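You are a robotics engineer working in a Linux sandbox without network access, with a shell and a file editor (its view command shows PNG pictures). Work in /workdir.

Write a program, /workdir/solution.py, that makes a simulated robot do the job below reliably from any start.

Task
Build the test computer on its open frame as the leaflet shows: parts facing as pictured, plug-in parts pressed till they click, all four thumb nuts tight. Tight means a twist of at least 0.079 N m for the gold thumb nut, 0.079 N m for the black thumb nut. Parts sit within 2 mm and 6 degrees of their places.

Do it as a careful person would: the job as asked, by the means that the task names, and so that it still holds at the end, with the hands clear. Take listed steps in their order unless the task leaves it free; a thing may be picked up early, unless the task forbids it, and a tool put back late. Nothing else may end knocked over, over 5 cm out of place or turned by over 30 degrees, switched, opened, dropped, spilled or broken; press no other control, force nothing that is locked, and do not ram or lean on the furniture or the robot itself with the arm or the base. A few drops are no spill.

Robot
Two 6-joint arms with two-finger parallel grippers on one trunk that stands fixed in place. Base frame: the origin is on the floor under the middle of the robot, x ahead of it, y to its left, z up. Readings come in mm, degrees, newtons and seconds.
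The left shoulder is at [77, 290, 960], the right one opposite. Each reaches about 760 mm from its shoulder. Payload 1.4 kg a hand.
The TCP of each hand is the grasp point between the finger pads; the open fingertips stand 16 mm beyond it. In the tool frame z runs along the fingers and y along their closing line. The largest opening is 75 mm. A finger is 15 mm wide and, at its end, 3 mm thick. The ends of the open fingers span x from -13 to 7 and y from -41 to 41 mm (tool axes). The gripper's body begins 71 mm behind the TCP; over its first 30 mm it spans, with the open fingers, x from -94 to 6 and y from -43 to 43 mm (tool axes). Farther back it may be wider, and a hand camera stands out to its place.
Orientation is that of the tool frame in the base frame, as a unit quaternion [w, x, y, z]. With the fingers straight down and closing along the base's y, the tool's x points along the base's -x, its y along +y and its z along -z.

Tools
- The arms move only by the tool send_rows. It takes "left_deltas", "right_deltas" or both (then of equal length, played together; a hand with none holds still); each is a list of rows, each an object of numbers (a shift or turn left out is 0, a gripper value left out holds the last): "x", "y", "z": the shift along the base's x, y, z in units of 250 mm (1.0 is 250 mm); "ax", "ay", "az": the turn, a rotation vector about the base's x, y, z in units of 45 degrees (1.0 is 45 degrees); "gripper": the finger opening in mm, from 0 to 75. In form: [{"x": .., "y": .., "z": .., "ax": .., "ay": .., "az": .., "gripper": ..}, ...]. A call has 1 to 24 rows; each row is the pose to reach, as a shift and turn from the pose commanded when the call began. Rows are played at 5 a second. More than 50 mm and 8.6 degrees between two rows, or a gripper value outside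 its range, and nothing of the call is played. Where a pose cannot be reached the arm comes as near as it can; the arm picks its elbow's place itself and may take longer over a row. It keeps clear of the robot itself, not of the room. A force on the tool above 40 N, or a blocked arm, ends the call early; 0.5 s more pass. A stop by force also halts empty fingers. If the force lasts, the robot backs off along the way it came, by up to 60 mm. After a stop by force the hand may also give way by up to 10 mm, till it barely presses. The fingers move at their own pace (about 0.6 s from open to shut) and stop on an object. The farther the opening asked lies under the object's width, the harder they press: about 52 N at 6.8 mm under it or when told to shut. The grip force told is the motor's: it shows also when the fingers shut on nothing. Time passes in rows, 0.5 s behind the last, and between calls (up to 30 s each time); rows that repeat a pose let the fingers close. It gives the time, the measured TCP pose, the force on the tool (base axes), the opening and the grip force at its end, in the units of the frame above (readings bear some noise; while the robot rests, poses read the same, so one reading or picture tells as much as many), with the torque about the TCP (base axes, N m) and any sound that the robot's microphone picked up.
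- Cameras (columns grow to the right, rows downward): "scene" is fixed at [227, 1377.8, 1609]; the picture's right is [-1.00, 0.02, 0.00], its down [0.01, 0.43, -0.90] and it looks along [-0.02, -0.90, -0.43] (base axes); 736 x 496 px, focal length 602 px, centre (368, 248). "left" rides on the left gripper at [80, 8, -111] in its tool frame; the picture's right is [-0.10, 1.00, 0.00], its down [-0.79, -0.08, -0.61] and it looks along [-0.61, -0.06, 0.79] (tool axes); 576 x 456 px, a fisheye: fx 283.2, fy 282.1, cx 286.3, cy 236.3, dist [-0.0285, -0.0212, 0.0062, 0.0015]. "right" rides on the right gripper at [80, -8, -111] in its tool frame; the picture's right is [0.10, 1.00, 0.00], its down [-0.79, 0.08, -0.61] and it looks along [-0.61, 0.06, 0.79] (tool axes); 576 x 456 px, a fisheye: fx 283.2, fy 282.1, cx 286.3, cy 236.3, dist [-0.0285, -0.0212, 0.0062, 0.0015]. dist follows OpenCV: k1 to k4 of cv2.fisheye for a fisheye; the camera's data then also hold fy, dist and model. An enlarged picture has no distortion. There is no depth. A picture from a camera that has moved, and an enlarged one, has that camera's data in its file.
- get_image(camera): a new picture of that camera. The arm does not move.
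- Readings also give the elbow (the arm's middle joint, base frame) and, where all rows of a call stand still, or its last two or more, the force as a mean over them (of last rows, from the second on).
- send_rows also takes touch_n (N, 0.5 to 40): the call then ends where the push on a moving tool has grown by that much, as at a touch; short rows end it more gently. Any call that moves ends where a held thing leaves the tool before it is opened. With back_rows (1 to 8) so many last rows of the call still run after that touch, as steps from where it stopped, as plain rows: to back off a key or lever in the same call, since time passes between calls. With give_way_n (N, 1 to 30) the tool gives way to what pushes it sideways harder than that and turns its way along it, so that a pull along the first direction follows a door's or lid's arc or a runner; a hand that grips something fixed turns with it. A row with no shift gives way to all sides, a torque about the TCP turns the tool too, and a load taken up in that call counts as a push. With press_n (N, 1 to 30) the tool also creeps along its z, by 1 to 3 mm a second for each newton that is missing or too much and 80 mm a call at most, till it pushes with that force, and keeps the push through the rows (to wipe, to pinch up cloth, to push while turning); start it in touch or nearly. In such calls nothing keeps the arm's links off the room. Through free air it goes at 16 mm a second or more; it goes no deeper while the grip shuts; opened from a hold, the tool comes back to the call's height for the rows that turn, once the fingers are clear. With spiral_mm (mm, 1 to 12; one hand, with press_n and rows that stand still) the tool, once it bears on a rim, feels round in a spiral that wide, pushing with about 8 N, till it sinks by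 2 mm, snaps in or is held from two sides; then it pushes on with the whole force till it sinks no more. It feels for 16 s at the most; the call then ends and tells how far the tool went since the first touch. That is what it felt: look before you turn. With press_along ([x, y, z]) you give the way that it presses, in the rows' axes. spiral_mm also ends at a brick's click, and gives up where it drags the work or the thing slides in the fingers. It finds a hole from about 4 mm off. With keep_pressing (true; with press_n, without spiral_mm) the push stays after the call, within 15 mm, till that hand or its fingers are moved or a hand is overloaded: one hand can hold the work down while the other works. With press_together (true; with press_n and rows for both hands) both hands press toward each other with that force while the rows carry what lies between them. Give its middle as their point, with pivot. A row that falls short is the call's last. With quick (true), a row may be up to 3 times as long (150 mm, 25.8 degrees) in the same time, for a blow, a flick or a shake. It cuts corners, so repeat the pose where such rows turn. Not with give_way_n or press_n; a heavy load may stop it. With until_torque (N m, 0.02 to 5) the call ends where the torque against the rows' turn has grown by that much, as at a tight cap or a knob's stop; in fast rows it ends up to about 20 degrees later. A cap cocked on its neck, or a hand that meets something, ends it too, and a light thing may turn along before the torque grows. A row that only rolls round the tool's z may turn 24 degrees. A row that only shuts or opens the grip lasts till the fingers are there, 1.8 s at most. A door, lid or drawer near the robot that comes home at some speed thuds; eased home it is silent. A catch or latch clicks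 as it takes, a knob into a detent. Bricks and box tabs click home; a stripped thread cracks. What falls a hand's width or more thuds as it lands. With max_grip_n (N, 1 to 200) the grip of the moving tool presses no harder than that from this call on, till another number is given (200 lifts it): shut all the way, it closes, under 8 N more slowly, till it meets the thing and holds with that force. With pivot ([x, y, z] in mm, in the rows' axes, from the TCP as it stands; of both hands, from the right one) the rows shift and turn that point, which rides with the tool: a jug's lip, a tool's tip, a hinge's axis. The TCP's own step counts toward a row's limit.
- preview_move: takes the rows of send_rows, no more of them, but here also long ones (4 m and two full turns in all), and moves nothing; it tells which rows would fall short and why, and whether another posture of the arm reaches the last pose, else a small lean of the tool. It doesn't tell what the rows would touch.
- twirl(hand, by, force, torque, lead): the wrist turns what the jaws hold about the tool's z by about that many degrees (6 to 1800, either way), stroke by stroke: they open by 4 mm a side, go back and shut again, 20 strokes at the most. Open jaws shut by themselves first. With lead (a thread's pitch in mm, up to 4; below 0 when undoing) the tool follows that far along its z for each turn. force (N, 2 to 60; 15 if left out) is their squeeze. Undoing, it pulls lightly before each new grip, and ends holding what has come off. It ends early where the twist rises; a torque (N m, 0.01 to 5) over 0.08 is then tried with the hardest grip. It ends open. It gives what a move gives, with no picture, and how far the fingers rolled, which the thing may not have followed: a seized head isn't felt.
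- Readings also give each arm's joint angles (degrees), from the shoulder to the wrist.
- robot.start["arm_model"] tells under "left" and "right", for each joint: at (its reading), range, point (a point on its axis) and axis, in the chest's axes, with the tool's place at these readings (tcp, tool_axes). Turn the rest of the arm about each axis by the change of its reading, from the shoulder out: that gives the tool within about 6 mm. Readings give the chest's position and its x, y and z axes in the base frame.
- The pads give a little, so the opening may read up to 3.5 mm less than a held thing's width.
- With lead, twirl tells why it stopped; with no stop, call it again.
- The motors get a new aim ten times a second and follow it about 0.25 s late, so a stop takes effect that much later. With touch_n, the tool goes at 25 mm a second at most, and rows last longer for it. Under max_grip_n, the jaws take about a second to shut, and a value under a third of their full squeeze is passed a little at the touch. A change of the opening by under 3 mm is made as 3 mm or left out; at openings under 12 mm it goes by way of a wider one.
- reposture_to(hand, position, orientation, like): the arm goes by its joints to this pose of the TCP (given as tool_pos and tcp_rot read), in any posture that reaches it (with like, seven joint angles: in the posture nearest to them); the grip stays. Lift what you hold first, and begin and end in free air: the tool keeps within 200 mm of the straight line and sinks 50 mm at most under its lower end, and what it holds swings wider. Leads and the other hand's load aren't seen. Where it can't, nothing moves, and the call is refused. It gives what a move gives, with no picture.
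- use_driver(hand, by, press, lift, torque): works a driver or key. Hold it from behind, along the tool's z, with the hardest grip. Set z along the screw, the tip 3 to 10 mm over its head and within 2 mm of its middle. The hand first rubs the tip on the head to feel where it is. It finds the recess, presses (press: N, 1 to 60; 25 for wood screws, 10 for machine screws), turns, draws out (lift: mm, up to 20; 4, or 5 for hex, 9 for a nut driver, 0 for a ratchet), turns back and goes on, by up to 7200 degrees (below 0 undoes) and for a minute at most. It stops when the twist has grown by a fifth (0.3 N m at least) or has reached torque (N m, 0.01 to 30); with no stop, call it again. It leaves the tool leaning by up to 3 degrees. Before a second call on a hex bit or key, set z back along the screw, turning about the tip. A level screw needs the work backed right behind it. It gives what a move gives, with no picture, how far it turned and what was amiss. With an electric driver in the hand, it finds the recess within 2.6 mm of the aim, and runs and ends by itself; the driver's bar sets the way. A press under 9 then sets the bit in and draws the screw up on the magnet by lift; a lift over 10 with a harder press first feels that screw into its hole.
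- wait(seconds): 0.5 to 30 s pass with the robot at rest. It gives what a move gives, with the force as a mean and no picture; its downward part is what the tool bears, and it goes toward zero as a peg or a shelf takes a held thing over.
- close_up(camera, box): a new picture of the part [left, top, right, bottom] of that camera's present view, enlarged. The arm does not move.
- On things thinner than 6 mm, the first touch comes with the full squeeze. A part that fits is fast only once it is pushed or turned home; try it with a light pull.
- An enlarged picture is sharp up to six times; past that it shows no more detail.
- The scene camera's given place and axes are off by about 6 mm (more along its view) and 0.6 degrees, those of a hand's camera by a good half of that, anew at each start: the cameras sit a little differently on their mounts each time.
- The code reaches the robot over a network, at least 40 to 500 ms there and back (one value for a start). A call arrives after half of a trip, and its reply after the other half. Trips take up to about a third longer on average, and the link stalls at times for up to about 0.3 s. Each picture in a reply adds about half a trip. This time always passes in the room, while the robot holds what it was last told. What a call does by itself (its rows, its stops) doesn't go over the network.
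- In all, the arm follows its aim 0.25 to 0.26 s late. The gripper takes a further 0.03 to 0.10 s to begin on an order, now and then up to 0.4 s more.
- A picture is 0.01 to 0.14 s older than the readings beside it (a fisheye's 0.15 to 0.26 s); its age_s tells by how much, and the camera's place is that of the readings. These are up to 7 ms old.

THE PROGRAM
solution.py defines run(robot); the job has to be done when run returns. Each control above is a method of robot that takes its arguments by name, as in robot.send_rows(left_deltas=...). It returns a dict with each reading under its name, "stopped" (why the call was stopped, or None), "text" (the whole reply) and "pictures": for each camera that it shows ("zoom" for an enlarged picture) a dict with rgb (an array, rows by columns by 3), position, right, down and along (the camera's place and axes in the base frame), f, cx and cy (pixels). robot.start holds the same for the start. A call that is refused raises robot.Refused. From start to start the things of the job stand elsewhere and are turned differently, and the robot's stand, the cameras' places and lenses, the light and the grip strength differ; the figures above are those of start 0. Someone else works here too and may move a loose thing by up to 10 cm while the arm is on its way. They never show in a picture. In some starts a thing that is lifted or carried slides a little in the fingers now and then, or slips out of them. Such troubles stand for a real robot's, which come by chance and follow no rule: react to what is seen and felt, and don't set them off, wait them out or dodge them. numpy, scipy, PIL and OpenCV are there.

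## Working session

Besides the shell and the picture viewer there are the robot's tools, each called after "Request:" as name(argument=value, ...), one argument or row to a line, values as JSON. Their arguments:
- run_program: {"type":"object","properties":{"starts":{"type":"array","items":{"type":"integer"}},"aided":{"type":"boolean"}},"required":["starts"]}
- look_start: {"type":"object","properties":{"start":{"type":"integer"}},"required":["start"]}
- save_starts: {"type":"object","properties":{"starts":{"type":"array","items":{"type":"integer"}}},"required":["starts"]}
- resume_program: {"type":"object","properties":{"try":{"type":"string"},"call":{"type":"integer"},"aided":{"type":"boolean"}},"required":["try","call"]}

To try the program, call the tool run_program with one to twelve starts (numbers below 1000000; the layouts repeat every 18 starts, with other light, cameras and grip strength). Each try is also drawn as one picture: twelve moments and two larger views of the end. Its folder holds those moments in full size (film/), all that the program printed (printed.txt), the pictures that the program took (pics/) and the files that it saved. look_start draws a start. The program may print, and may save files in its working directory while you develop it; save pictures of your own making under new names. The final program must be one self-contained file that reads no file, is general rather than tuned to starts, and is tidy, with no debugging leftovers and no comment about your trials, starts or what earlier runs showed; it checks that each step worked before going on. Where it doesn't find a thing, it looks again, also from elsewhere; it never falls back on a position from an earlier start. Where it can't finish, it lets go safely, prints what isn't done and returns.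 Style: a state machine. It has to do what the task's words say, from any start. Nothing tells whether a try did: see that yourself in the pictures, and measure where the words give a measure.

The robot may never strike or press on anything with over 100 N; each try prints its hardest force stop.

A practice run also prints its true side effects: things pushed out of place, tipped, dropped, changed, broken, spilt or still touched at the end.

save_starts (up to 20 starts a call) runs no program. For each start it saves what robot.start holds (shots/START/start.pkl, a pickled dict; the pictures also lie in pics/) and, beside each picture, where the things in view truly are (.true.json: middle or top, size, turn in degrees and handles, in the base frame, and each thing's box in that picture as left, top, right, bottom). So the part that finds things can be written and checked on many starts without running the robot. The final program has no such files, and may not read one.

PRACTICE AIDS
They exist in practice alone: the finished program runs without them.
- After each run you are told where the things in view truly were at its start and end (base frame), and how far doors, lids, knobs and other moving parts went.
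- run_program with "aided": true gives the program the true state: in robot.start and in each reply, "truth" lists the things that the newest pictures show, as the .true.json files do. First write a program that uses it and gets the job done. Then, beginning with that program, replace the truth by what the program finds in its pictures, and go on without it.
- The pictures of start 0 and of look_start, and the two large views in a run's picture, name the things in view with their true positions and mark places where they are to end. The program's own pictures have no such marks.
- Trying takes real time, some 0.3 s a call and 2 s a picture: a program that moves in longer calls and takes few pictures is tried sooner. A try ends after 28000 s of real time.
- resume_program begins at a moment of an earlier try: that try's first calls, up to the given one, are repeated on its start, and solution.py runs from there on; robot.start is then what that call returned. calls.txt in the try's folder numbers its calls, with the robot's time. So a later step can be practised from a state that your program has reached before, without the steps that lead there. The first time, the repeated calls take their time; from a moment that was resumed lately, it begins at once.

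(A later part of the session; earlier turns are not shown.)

View /tmp/a.png

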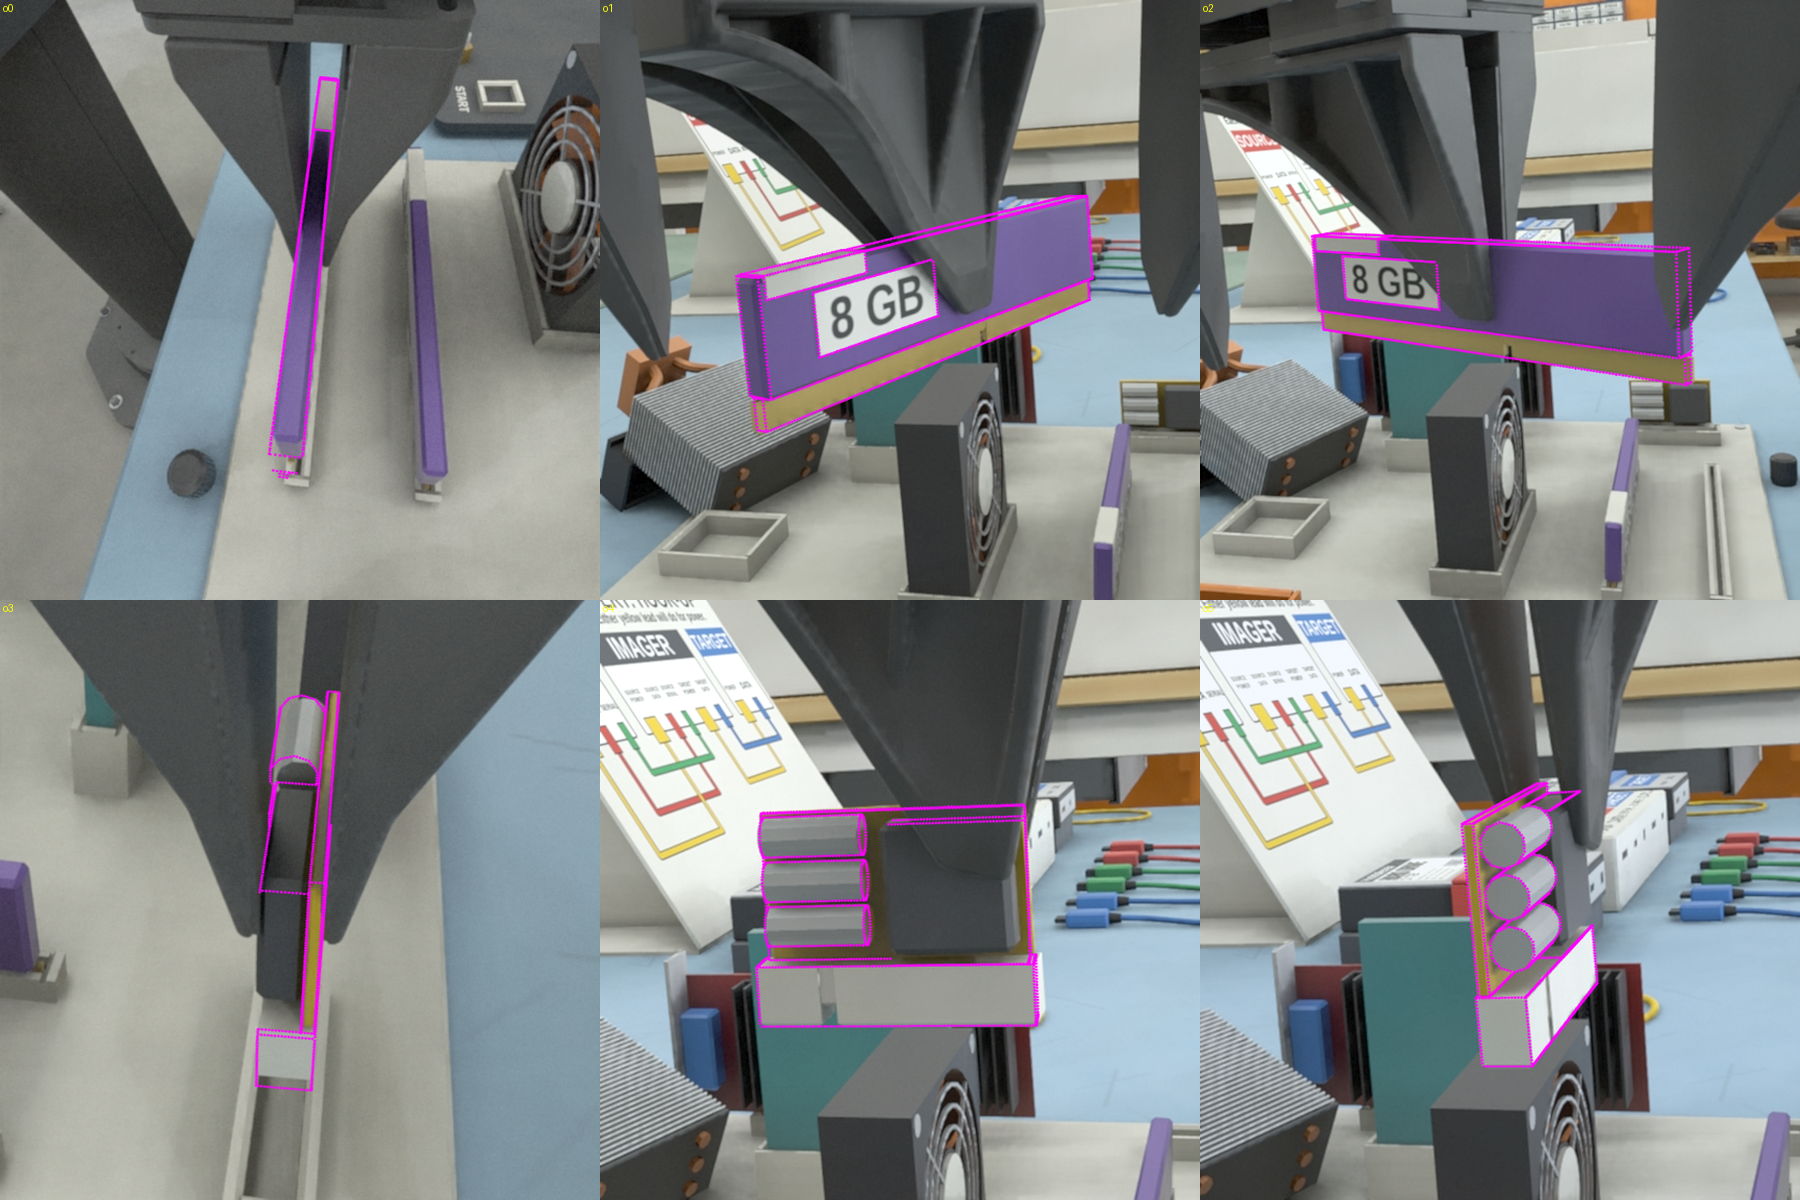

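```bash
cd /workdir && wc -l src/*.py dev/*.py && ls runs | tail -5
```

```text
   143 src/a_geom.py
    68 src/b_kin.py
   480 src/c_vision.py
   209 src/d_models.py
    84 src/d_parts.py
   168 src/e_world.py
   190 src/f_arm.py
   287 src/g_sight.py
   432 src/h_plan.py
   499 src/i_skills.py
   154 src/j_job.py
    26 dev/base0.py
    75 dev/base1.py
    30 dev/cal1.py
    40 dev/cal2.py
     6 dev/ck.py
     6 dev/ed.py
    28 dev/fake.py
    83 dev/fitmodel.py
     9 dev/go.py
    82 dev/harness.py
    36 dev/kin.py
    28 dev/layouts.py
    47 dev/m_board.py
    29 dev/m_cpu.py
    25 dev/m_finger.py
    25 dev/m_frame.py
    19 dev/m_small.py
    60 dev/m_trayb.py
    49 dev/raw.py
    17 dev/t_bench.py
    34 dev/tools.py
    19 dev/trace.py
    56 dev/x1.py
    31 dev/x2.py
    28 dev/x3.py
    15 dev/x4.py
     6 dev/y1.py
    11 dev/y2.py
    23 dev/y3.py
    17 dev/y4.py
    22 dev/y5.py
     5 dev/y6.py
    45 dev/z1.py
    45 dev/z2.py
  3791 total
039_start7
040_start7
041_start10
042_start11
042_start13
```

```bash
cd /workdir && cat src/d_models.py src/d_parts.py
```

```text
# -------------------------------------------------------------------- models
# A part's axes are those of the finished computer: x away from the viewer of the leaflet, y to the left, z up.

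FINGER = (74, 77, 76)
TIP = 16.0
FINGER_LEVELS = ((TIP, -5.9, 0.1, 2.8), (-11.3, -29.7, 0.9, 7.6), (-52.0, -65.4, 3.5, 24.5))


def hand_body():
    """Gripper body, wrist and camera in the tool frame."""
    return [box((-94, 7), (-43, 43), (-86, -62), None, sharp=False),
            rod(-44, 0, 60, (-200, -86), None, sides=8, sharp=False),
            box((-20, 75), (-12, 12), (-150, -125), None, sharp=False),
            box((-18, 18), (-20, 20), (-25, -1), None, pose((80, 0, -111), ry(-37)), sharp=False)]


@functools.lru_cache(maxsize=64)
def hand_shape(opening):
    solids = hand_body()
    for side in (1, -1):
        rings = [oblong((back, 6.6), (side * (opening / 2 + inner), side * (opening / 2 + outer)), z)
                 for z, back, inner, outer in FINGER_LEVELS]
        solids += [Solid(rings[0], rings[1], FINGER), Solid(rings[1], rings[2], FINGER),
                   box((-94, 7), sorted((side * (opening / 2 + 3), side * (opening / 2 + 25))), (-66, -52), None,
                       sharp=False)]
    return Shape(solids)


GREEN, SILVER, WHITE, BLACK = (50, 88, 62), (166, 170, 168), (172, 172, 158), (34, 35, 35)
BLUE, RED, GREY, PITCH = (52, 92, 150), (142, 54, 49), (58, 60, 60), (18, 18, 18)
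BRASS, COPPER, SNOW, TRAY = (140, 118, 58), (176, 111, 68), (212, 215, 205), (139, 140, 128)
GOLD = (150, 125, 55)
BEVEL = (1.2, 1.2)
CPU_AT, STUD_SPREAD, HOLE_SPREAD = (16.0, -12.0), 42.0, 78.0


def threaded_stud(x, y, zs, colour, width, start):
    """A hexagonal spacer with a pointed thread on it. zs: foot, shoulder and tip."""
    return [rod(x, y, width, zs[:2], colour, sides=6, start=start),
            rod(x, y, 4.1, (zs[1], zs[2] - 1.4), SILVER, sides=10),
            rod(x, y, (4.1, 2.0), (zs[2] - 1.4, zs[2]), SILVER, sides=10)]


def board_model():
    """Origin: the middle of the top face."""
    x, y = CPU_AT
    solids = [box((-85, 85), (-85, 85), (-1.6, 0), GREEN), box((61.5, 85.4), (-59.7, 44.2), (0, 28.2), SILVER),
              box(span(x, 41), span(y, 41), (0, 2.9), WHITE), box(span(x, 32.8), span(y, 32.8), (0, 3), (105, 94, 62)),
              prism([(x - 20.6, y + 20.6), (x - 13.4, y + 20.6), (x - 20.6, y + 13.4)], (0, 5.1), (150, 58, 50)),
              *well(-13, 53, (26.5, 26.5), (0, 4.8), 3, BLACK, BEVEL), box(span(-13, 25), span(53, 25), (0, 1), GREY),
              *well(16, 76, (91.8, 8.3), (0, 10.3), 3, BLUE, BEVEL), box(span(16, 90), span(76, 6), (0, 1), BLUE),
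              *well(-4, -76, (56.8, 14.8), (0, 10.9), 3.1, WHITE, BEVEL), box(span(-4, 55), span(-76, 12), (0, 1), WHITE)]
    solids += [box(span(53.1, 7.3), span(-44 + 11 * k, 7.3), (0, 4.2), GREY) for k in range(7)]
    solids += [rod(36 + 9 * k, 55, 6.4, (0, 7.9), SILVER, sides=10) for k in range(3)]
    for slot in (-44, -63):
        solids += well(slot, 0, (8.3, 139.7), (0, 6.9), 3, BLACK, BEVEL)
        solids.append(box(span(slot, 6), span(0, 138), (0, 1), PITCH))
    for side in (1, -1):
        solids += threaded_stud(x, y + side * STUD_SPREAD, (0, 5.9, 19.6), (110, 112, 110), 8.6, 0)
        solids.append(wall(span(x, 46.8), span(y + side * 21.9, 3), (0, 5.5), WHITE, (0, -side), BEVEL))
        for end in (1, -1):
            solids += [wall(span(x + end * 21.9, 3), span(y + side * 17.2, 12.4), (0, 5.5), WHITE, (-end, 0), BEVEL),
                       rod(end * HOLE_SPREAD, side * HOLE_SPREAD, 9.5, (0, 0.05), SILVER),
                       rod(end * HOLE_SPREAD, side * HOLE_SPREAD, 4.6, (0, 0.08), (85, 88, 85))]
    return Shape(solids)


def processor_model():
    def cut(half, corner):
        return [(half, half), (corner - half, half), (-half, half - corner), (-half, -half), (half, -half)]

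    stripe = [(-16.6, 5.7), (-5.7, 16.6), (-9.4, 16.6), (-16.6, 9.4)]
    return Shape([prism(cut(20, 7), (0, 1.6), GREEN), prism(cut(18.5, 7.3), (1.6, 4.7), SILVER),
                  prism(stripe, (4.7, 4.75), (165, 60, 54))])


def contact_frame_model():
    solids = well(0, 0, (54, 54), (0, 7), 8, RED, BEVEL)
    for side in (1, -1):
        solids += [box((-9, 9), span(side * 38.5, 25), (0, 7), RED),
                   rod(0, side * STUD_SPREAD, 4.7, (6.9, 7.03), (50, 22, 20))]
    return Shape(solids)


PLATE_TOP, BOARD_ON_FRAME = 10.6, (0.0, 20.0, 22.2)
STUDS = [(x, BOARD_ON_FRAME[1] + y) for x in (-HOLE_SPREAD, HOLE_SPREAD) for y in (-HOLE_SPREAD, HOLE_SPREAD)]


def frame_model():
    """Origin: on the bench under the middle of the plate."""
    arc = np.radians(np.linspace(0, 90, 4))
    arc = 8 * np.c_[np.cos(arc), np.sin(arc)]
    outline = np.vstack([arc @ rz(90 * k)[:2, :2].T + np.multiply(corner, (92, 112))
                         for k, corner in enumerate(((1, 1), (-1, 1), (-1, -1), (1, -1)))])
    z = PLATE_TOP
    solids = [prism(outline, (4.6, z), (60, 61, 61)), box((-88, 88), (-108, 108), (0, 4.6), None, sharp=False),
              *well(35, -101, (76.8, 13.9), (z, z + 22), 3, (170, 94, 44), BEVEL),
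              box(span(35, 75), span(-101, 12), (z, z + 1), (80, 46, 28)),
              *well(-62, -99, (22.7, 22.7), (z, z + 5.2), 3, WHITE, BEVEL)]
    for x, y in STUDS:
        solids += threaded_stud(x, y, (z, z + 10, z + 19.3), BRASS, 9.8, 30)
    return Shape(solids)


def nut_model(colour):
    return Shape([rod(0, 0, 13.55, (0, 13.55), colour), rod(0, 0, (13.55, 10.1), (13.55, 14.85), colour),
                  rod(0, 0, 4.5, (-0.02, 1), PITCH, sides=10)])


def heat_sink_model():
    pins = [box(span(4.5 * i, 2.1), span(4.5 * j, 2.1), (4.8, 17.9), (42, 70, 115))
            for i in range(-2, 3) for j in range(-2, 3)]
    return Shape([box((-10, 10), (-10, 10), (0, 4.8), (26, 44, 76)), *pins])


def button_model():
    foot, body = (-7.2, 7.2), (-8, 8)
    return Shape([Solid(oblong(foot, foot, 0), oblong(body, body, 0.8), BLACK), box(body, body, (0.8, 17.1), BLACK),
                  rod(0, 0, 12.5, (17.1, 21.1), (46, 108, 60))])


def memory_model():
    section = [(-3.5, 8), (3.5, 8), (3.5, 31.9), (2.3, 33.1), (-2.3, 33.1), (-3.5, 31.9)]
    return Shape([Solid(*(level(section, y)[:, [0, 2, 1]] for y in (-64.5, 64.5)), (94, 72, 140)),
                  box((-0.7, 0.7), (-66.5, 66.5), (0, 8), None), box((-3.7, 3.7), (33, 63), (28.2, 33.2), SNOW),
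                  box((-3.6, 3.6), (10, 50.2), (12.2, 26.6), SNOW)])


def power_model():
    cans = [rod(-15.1 - 9.4 * k, 1.2, 7.2, (4, 22), SILVER, pose(axes=ry(90)), sides=10) for k in range(3)]
    return Shape([box((-25, 25), (-4, 4), (0, 11.3), WHITE), box((-23.9, 23.9), (-3.9, -2), (11.3, 37.8), (175, 148, 50)),
                  box((-21.3, 1), (-2, 4.2), (11.4, 36.5), GREY), *cans])


def drive_model():
    return Shape([box((-35, 35), (-3.5, 3.5), (0, 100), (70, 126, 130)),
                  box((-35.3, -20.1), (-3.8, 3.8), (94.3, 100.1), SNOW),
                  box((-28.2, 28.2), (-3.55, 0), (31.5, 79.6), SNOW),
                  box((-28.2, 28.2), (-3.55, 0), (79.6, 92), (225, 125, 45))])


def card_model():
    return Shape([box((-72, 70.2), (-0.8, 0.8), (9.3, 68), (128, 60, 62)), box((-42.5, 42.5), (-0.8, 0.8), (0, 9.3), None),
                  box((-66, 43.5), (0.8, 15.9), (16.2, 66), BLACK), box((70.2, 71.2), (-1.8, 17), (9.6, 77.4), SILVER),
                  box((57, 70.2), (0.8, 12.1), (24, 52.6), (42, 74, 125))])


CRADLE_AT = (-34.0, 0.0, 28.0)


def cooler_model():
    x = CRADLE_AT[0]
    solids = [box((-18.5, 18.5), (-18.5, 18.5), (0, 13), COPPER),
              box((-17.9, 17.9), (-39.9, 39.9), (35.5, 103.8), (140, 142, 143)),
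              box((-17.9, 17.9), (-39.9, 39.9), (103.8, 105.8), GREY),
              *well(x, 0, (31.8, 86.6), (26, 46), 3, BLACK, BEVEL), box(span(x, 31.8), (-43.3, 43.3), (26, 28), BLACK)]
    for side in (1, -1):
        solids += [rod(11 * k, side * 26, 6.6, (105.8, 107.9), COPPER, sides=8, start=22.5) for k in (-1, 0, 1)]
        solids.append(box((-14, 14), sorted((side * 9, side * 29)), (13, 35.5), None, sharp=False))
    return Shape(solids)


def fan_model():
    """Origin: the fan's middle. The grille with the bright hub faces -x."""
    solids = [box((-12.5, 12.5), (-40, 40), (-40, 40), (46, 48, 48))]
    for side, hub in ((-1, SILVER), (1, (46, 48, 48))):
        face = pose((12.5 * side, 0, 0), ry(90 * side))
        solids += [rod(0, 0, 75, (0, 0.02), None, face, sharp=False), rod(0, 0, 27.6, (0, 0.5), hub, face, sharp=side < 0)]
        solids += [rod(i * 35.4, j * 35.4, 6, (0, 0.05), SILVER, face, sides=10) for i in (1, -1) for j in (1, -1)]
    return Shape(solids)


def board_tray_model():
    """Origin: on the bench under the middle of the mainboard."""
    return Shape([box((-192.9, 73), (-104, 104), (0, 4), TRAY), box((-65, 65), (-65, 65), (4, 19.5), None, sharp=False),
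                  box(span(-150, 22), span(60, 22), (4, 16), TRAY),
                  *(box(span(-150, 24), span(-35 + side * 28.3, 15.5), (4, 16), TRAY) for side in (1, -1))])


HOLDERS = {"near memory": (-115.2, 30, 8.3, 140, 12), "far memory": (-72.3, 30, 8.3, 140, 12),
           "power": (-93.2, -87.2, 57.3, 15, 13.2), "drive": (32, -33, 77, 14.3, 24.4),
           "card": (52, -97.3, 92, 8.3, 12.3), "fan": (-11.2, 60, 32, 87, 15.8), "cooler": (102, 60, 44, 44, 14.7)}


def rack_model():
    """The tray with the upright holders. Origin: on the bench under its middle."""
    solids = [box((-141, 141), (-119.7, 119.7), (0, 4), TRAY)]
    for x, y, length, width, height in HOLDERS.values():
        solids += well(x, y, (length, width), (4, height), 3, TRAY, BEVEL)
    return Shape(solids)


MAT, BENCH_TOP = (110, 138, 152), 740.0
BENCH_X, BENCH_Y, RACK_AT = (-240.0, 560.0), (-780.0, 175.0), (-51.9, -535.0, 0.0)


def mat_model():
    """The mat, the leaflet's stand and a keep-out block over other people's things."""
    leaflet = pose((284, -221, 0), rz(-5))
    return Shape([Solid(oblong((-122, 95), (-205, 205), 0), oblong((60, 95), (-205, 205), 270), None, leaflet, sharp=False),
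                  box(BENCH_X, (-1600, BENCH_Y[1]), (-30, 0), MAT, sharp=False),
                  box(BENCH_X, (-1600, BENCH_Y[0]), (0, 5), None, sharp=False),
                  box(BENCH_X, (-1600, BENCH_Y[0] - 100), (0, 90), None, sharp=False)])


def trays():
    return [(board_tray_model(), pose()), (rack_model(), pose(RACK_AT))]


# --------------------------------------------------------------------- kinds

class Pinch:
    """Two opposite faces for the fingers: their middle, the direction across them and their measures."""

    def __init__(self, middle, across, width, length, height, bites=(7.0, 13.0, 22.0)):
        self.middle, self.across, self.width = np.array(middle, float), np.array(across, float), width
        self.size, self.bites = np.array([length, height], float), bites


class Kind:
    """A sort of thing: its shape, its telling colour, its weight in newtons and how often it repeats round z."""

    def __init__(self, shape, mark, weight, pinches=(), repeats=1, centre=None, rests=None):
        self.shape, self.mark, self.weight = shape, np.array(mark, float), weight
        self.pinches, self.repeats = pinches, repeats
        self.centre = shape.middle if centre is None else np.array(centre, float)
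        self.rests = rests or self.find_rests()
        marked = [solid for solid in shape.solids if np.abs(solid.colour - self.mark).max() < 25]
        largest = max(marked, key=lambda solid: ConvexHull(solid.corners).area)
        self.mark_at = largest.corners.mean(0) if len(marked) < 4 else shape.middle
        self.patch = min(sum(ConvexHull(solid.corners).area for solid in marked) / 4, 1.5 * shape.radius ** 2)

    def skin(self):
        """Points on its outside, for checking that it is carried clear."""
        hull = ConvexHull(self.shape.corners)
        sides = self.shape.corners[np.vstack([hull.simplices[:, :2], hull.simplices[:, 1:], hull.simplices[:, ::2]])]
        points = np.vstack([self.shape.corners[hull.vertices], points_along(sides, 6.0)[0]])
        return points[spaced(points, range(len(points)), 9.0, 400)]

    def find_rests(self):
        """The poses in which it lies firmly on a level top, upright ones first."""
        hull = ConvexHull(self.shape.corners)
        rests, seen = [], []
        for plane in sorted(hull.equations, key=lambda plane: plane[2]):
            down = plane[:3]
            key = np.r_[down[2], math.hypot(*down[:2]) * np.exp(1j * self.repeats * math.atan2(down[1], down[0]))]
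            if any(np.abs(key - other).max() < 0.1 for other in seen):
                continue
            hinge = np.cross(down, -UP) if abs(down[2]) < 0.9999 else np.array([1.0, 0.0, 0.0])
            rest = pose(axes=turn(unit(hinge) * math.degrees(math.acos(np.clip(-down[2], -1, 1)))))
            centre, corners = apply(rest, self.centre), apply(rest, self.shape.corners)
            floor = corners[:, 2].min()
            foot = cv2.convexHull(corners[corners[:, 2] < floor + 0.1, :2].astype(np.float32))
            if cv2.pointPolygonTest(foot, tuple(centre[:2]), True) > 0.09 * (centre[2] - floor):
                seen.append(key)
                rests.append(shifted(rest, (-centre[0], -centre[1], -floor)))
        return rests


ALONG_X, ALONG_Y = (1, 0, 0), (0, 1, 0)


def square_pinches(width, zs):
    return [Pinch((0, 0, sum(zs) / 2), across, width, width, zs[1] - zs[0]) for across in (ALONG_X, ALONG_Y)]


def nut_kind(colour):
    pinches = [Pinch((0, 0, 6.8), rz(angle)[:, 0], 13.5, 13.5, 13.5, (7.0, 10.0)) for angle in range(0, 180, 15)]
    return Kind(nut_model(colour), colour, 0.1, pinches, 16)


def catalogue():
    spacers = [Pinch((x, y, PLATE_TOP + 5), rz(angle)[:, 0], 8.5, 9, 10, (7.5,)) for x, y in STUDS for angle in (0, 60, 120)]
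    return {
        "frame": Kind(frame_model(), (60, 61, 61), 24.0, spacers),
        "mainboard": Kind(board_model(), GREEN, 3.4, [Pinch((-53.5, 0, 3.5), ALONG_X, 27.3, 50, 7, (6.0,))], centre=(15, 0, 5)),
        "gold nut": nut_kind(GOLD),
        "black nut": nut_kind(BLACK),
        "processor": Kind(processor_model(), SILVER, 0.3, [Pinch((0, 0, 2.3), ALONG_X, 40, 26, 4.7, (4.2,))]),
        "contact frame": Kind(contact_frame_model(), RED, 0.3, [Pinch((0, 0, 3.5), ALONG_X, 54, 50, 7, (6.0, 8.0))], 2),
        "heat sink": Kind(heat_sink_model(), (34, 57, 96), 0.1, square_pinches(20, (0, 17.9)), 4, (0, 0, 7)),
        "power module": Kind(power_model(), (175, 148, 50), 0.3, [Pinch((-8, 0.2, 24), ALONG_Y, 8.1, 30, 25)]),
        "memory": Kind(memory_model(), (94, 72, 140), 0.3, [Pinch((0, 0, 20), ALONG_X, 7, 129, 24)]),
        "cooler": Kind(cooler_model(), COPPER, 2.5, [Pinch((0, 0, 70.6), ALONG_X, 35.8, 79.8, 70.3),
                                                     Pinch((0, 0, 6.5), ALONG_Y, 37, 37, 13)], centre=(-3, 0, 52)),
        "fan": Kind(fan_model(), (46, 48, 48), 0.8, [Pinch((0, 0, 0), ALONG_X, 25, 80, 80)]),
        "button": Kind(button_model(), BLACK, 0.1, square_pinches(16, (0.8, 17.1)), 4),
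        "drive": Kind(drive_model(), (70, 126, 130), 0.6, [Pinch((0, 0, 50), ALONG_Y, 7, 70, 100)]),
        "card": Kind(card_model(), (128, 60, 62), 1.5, [Pinch((-11, 7.5, 41), ALONG_Y, 16.7, 109, 50)]),
    }
```

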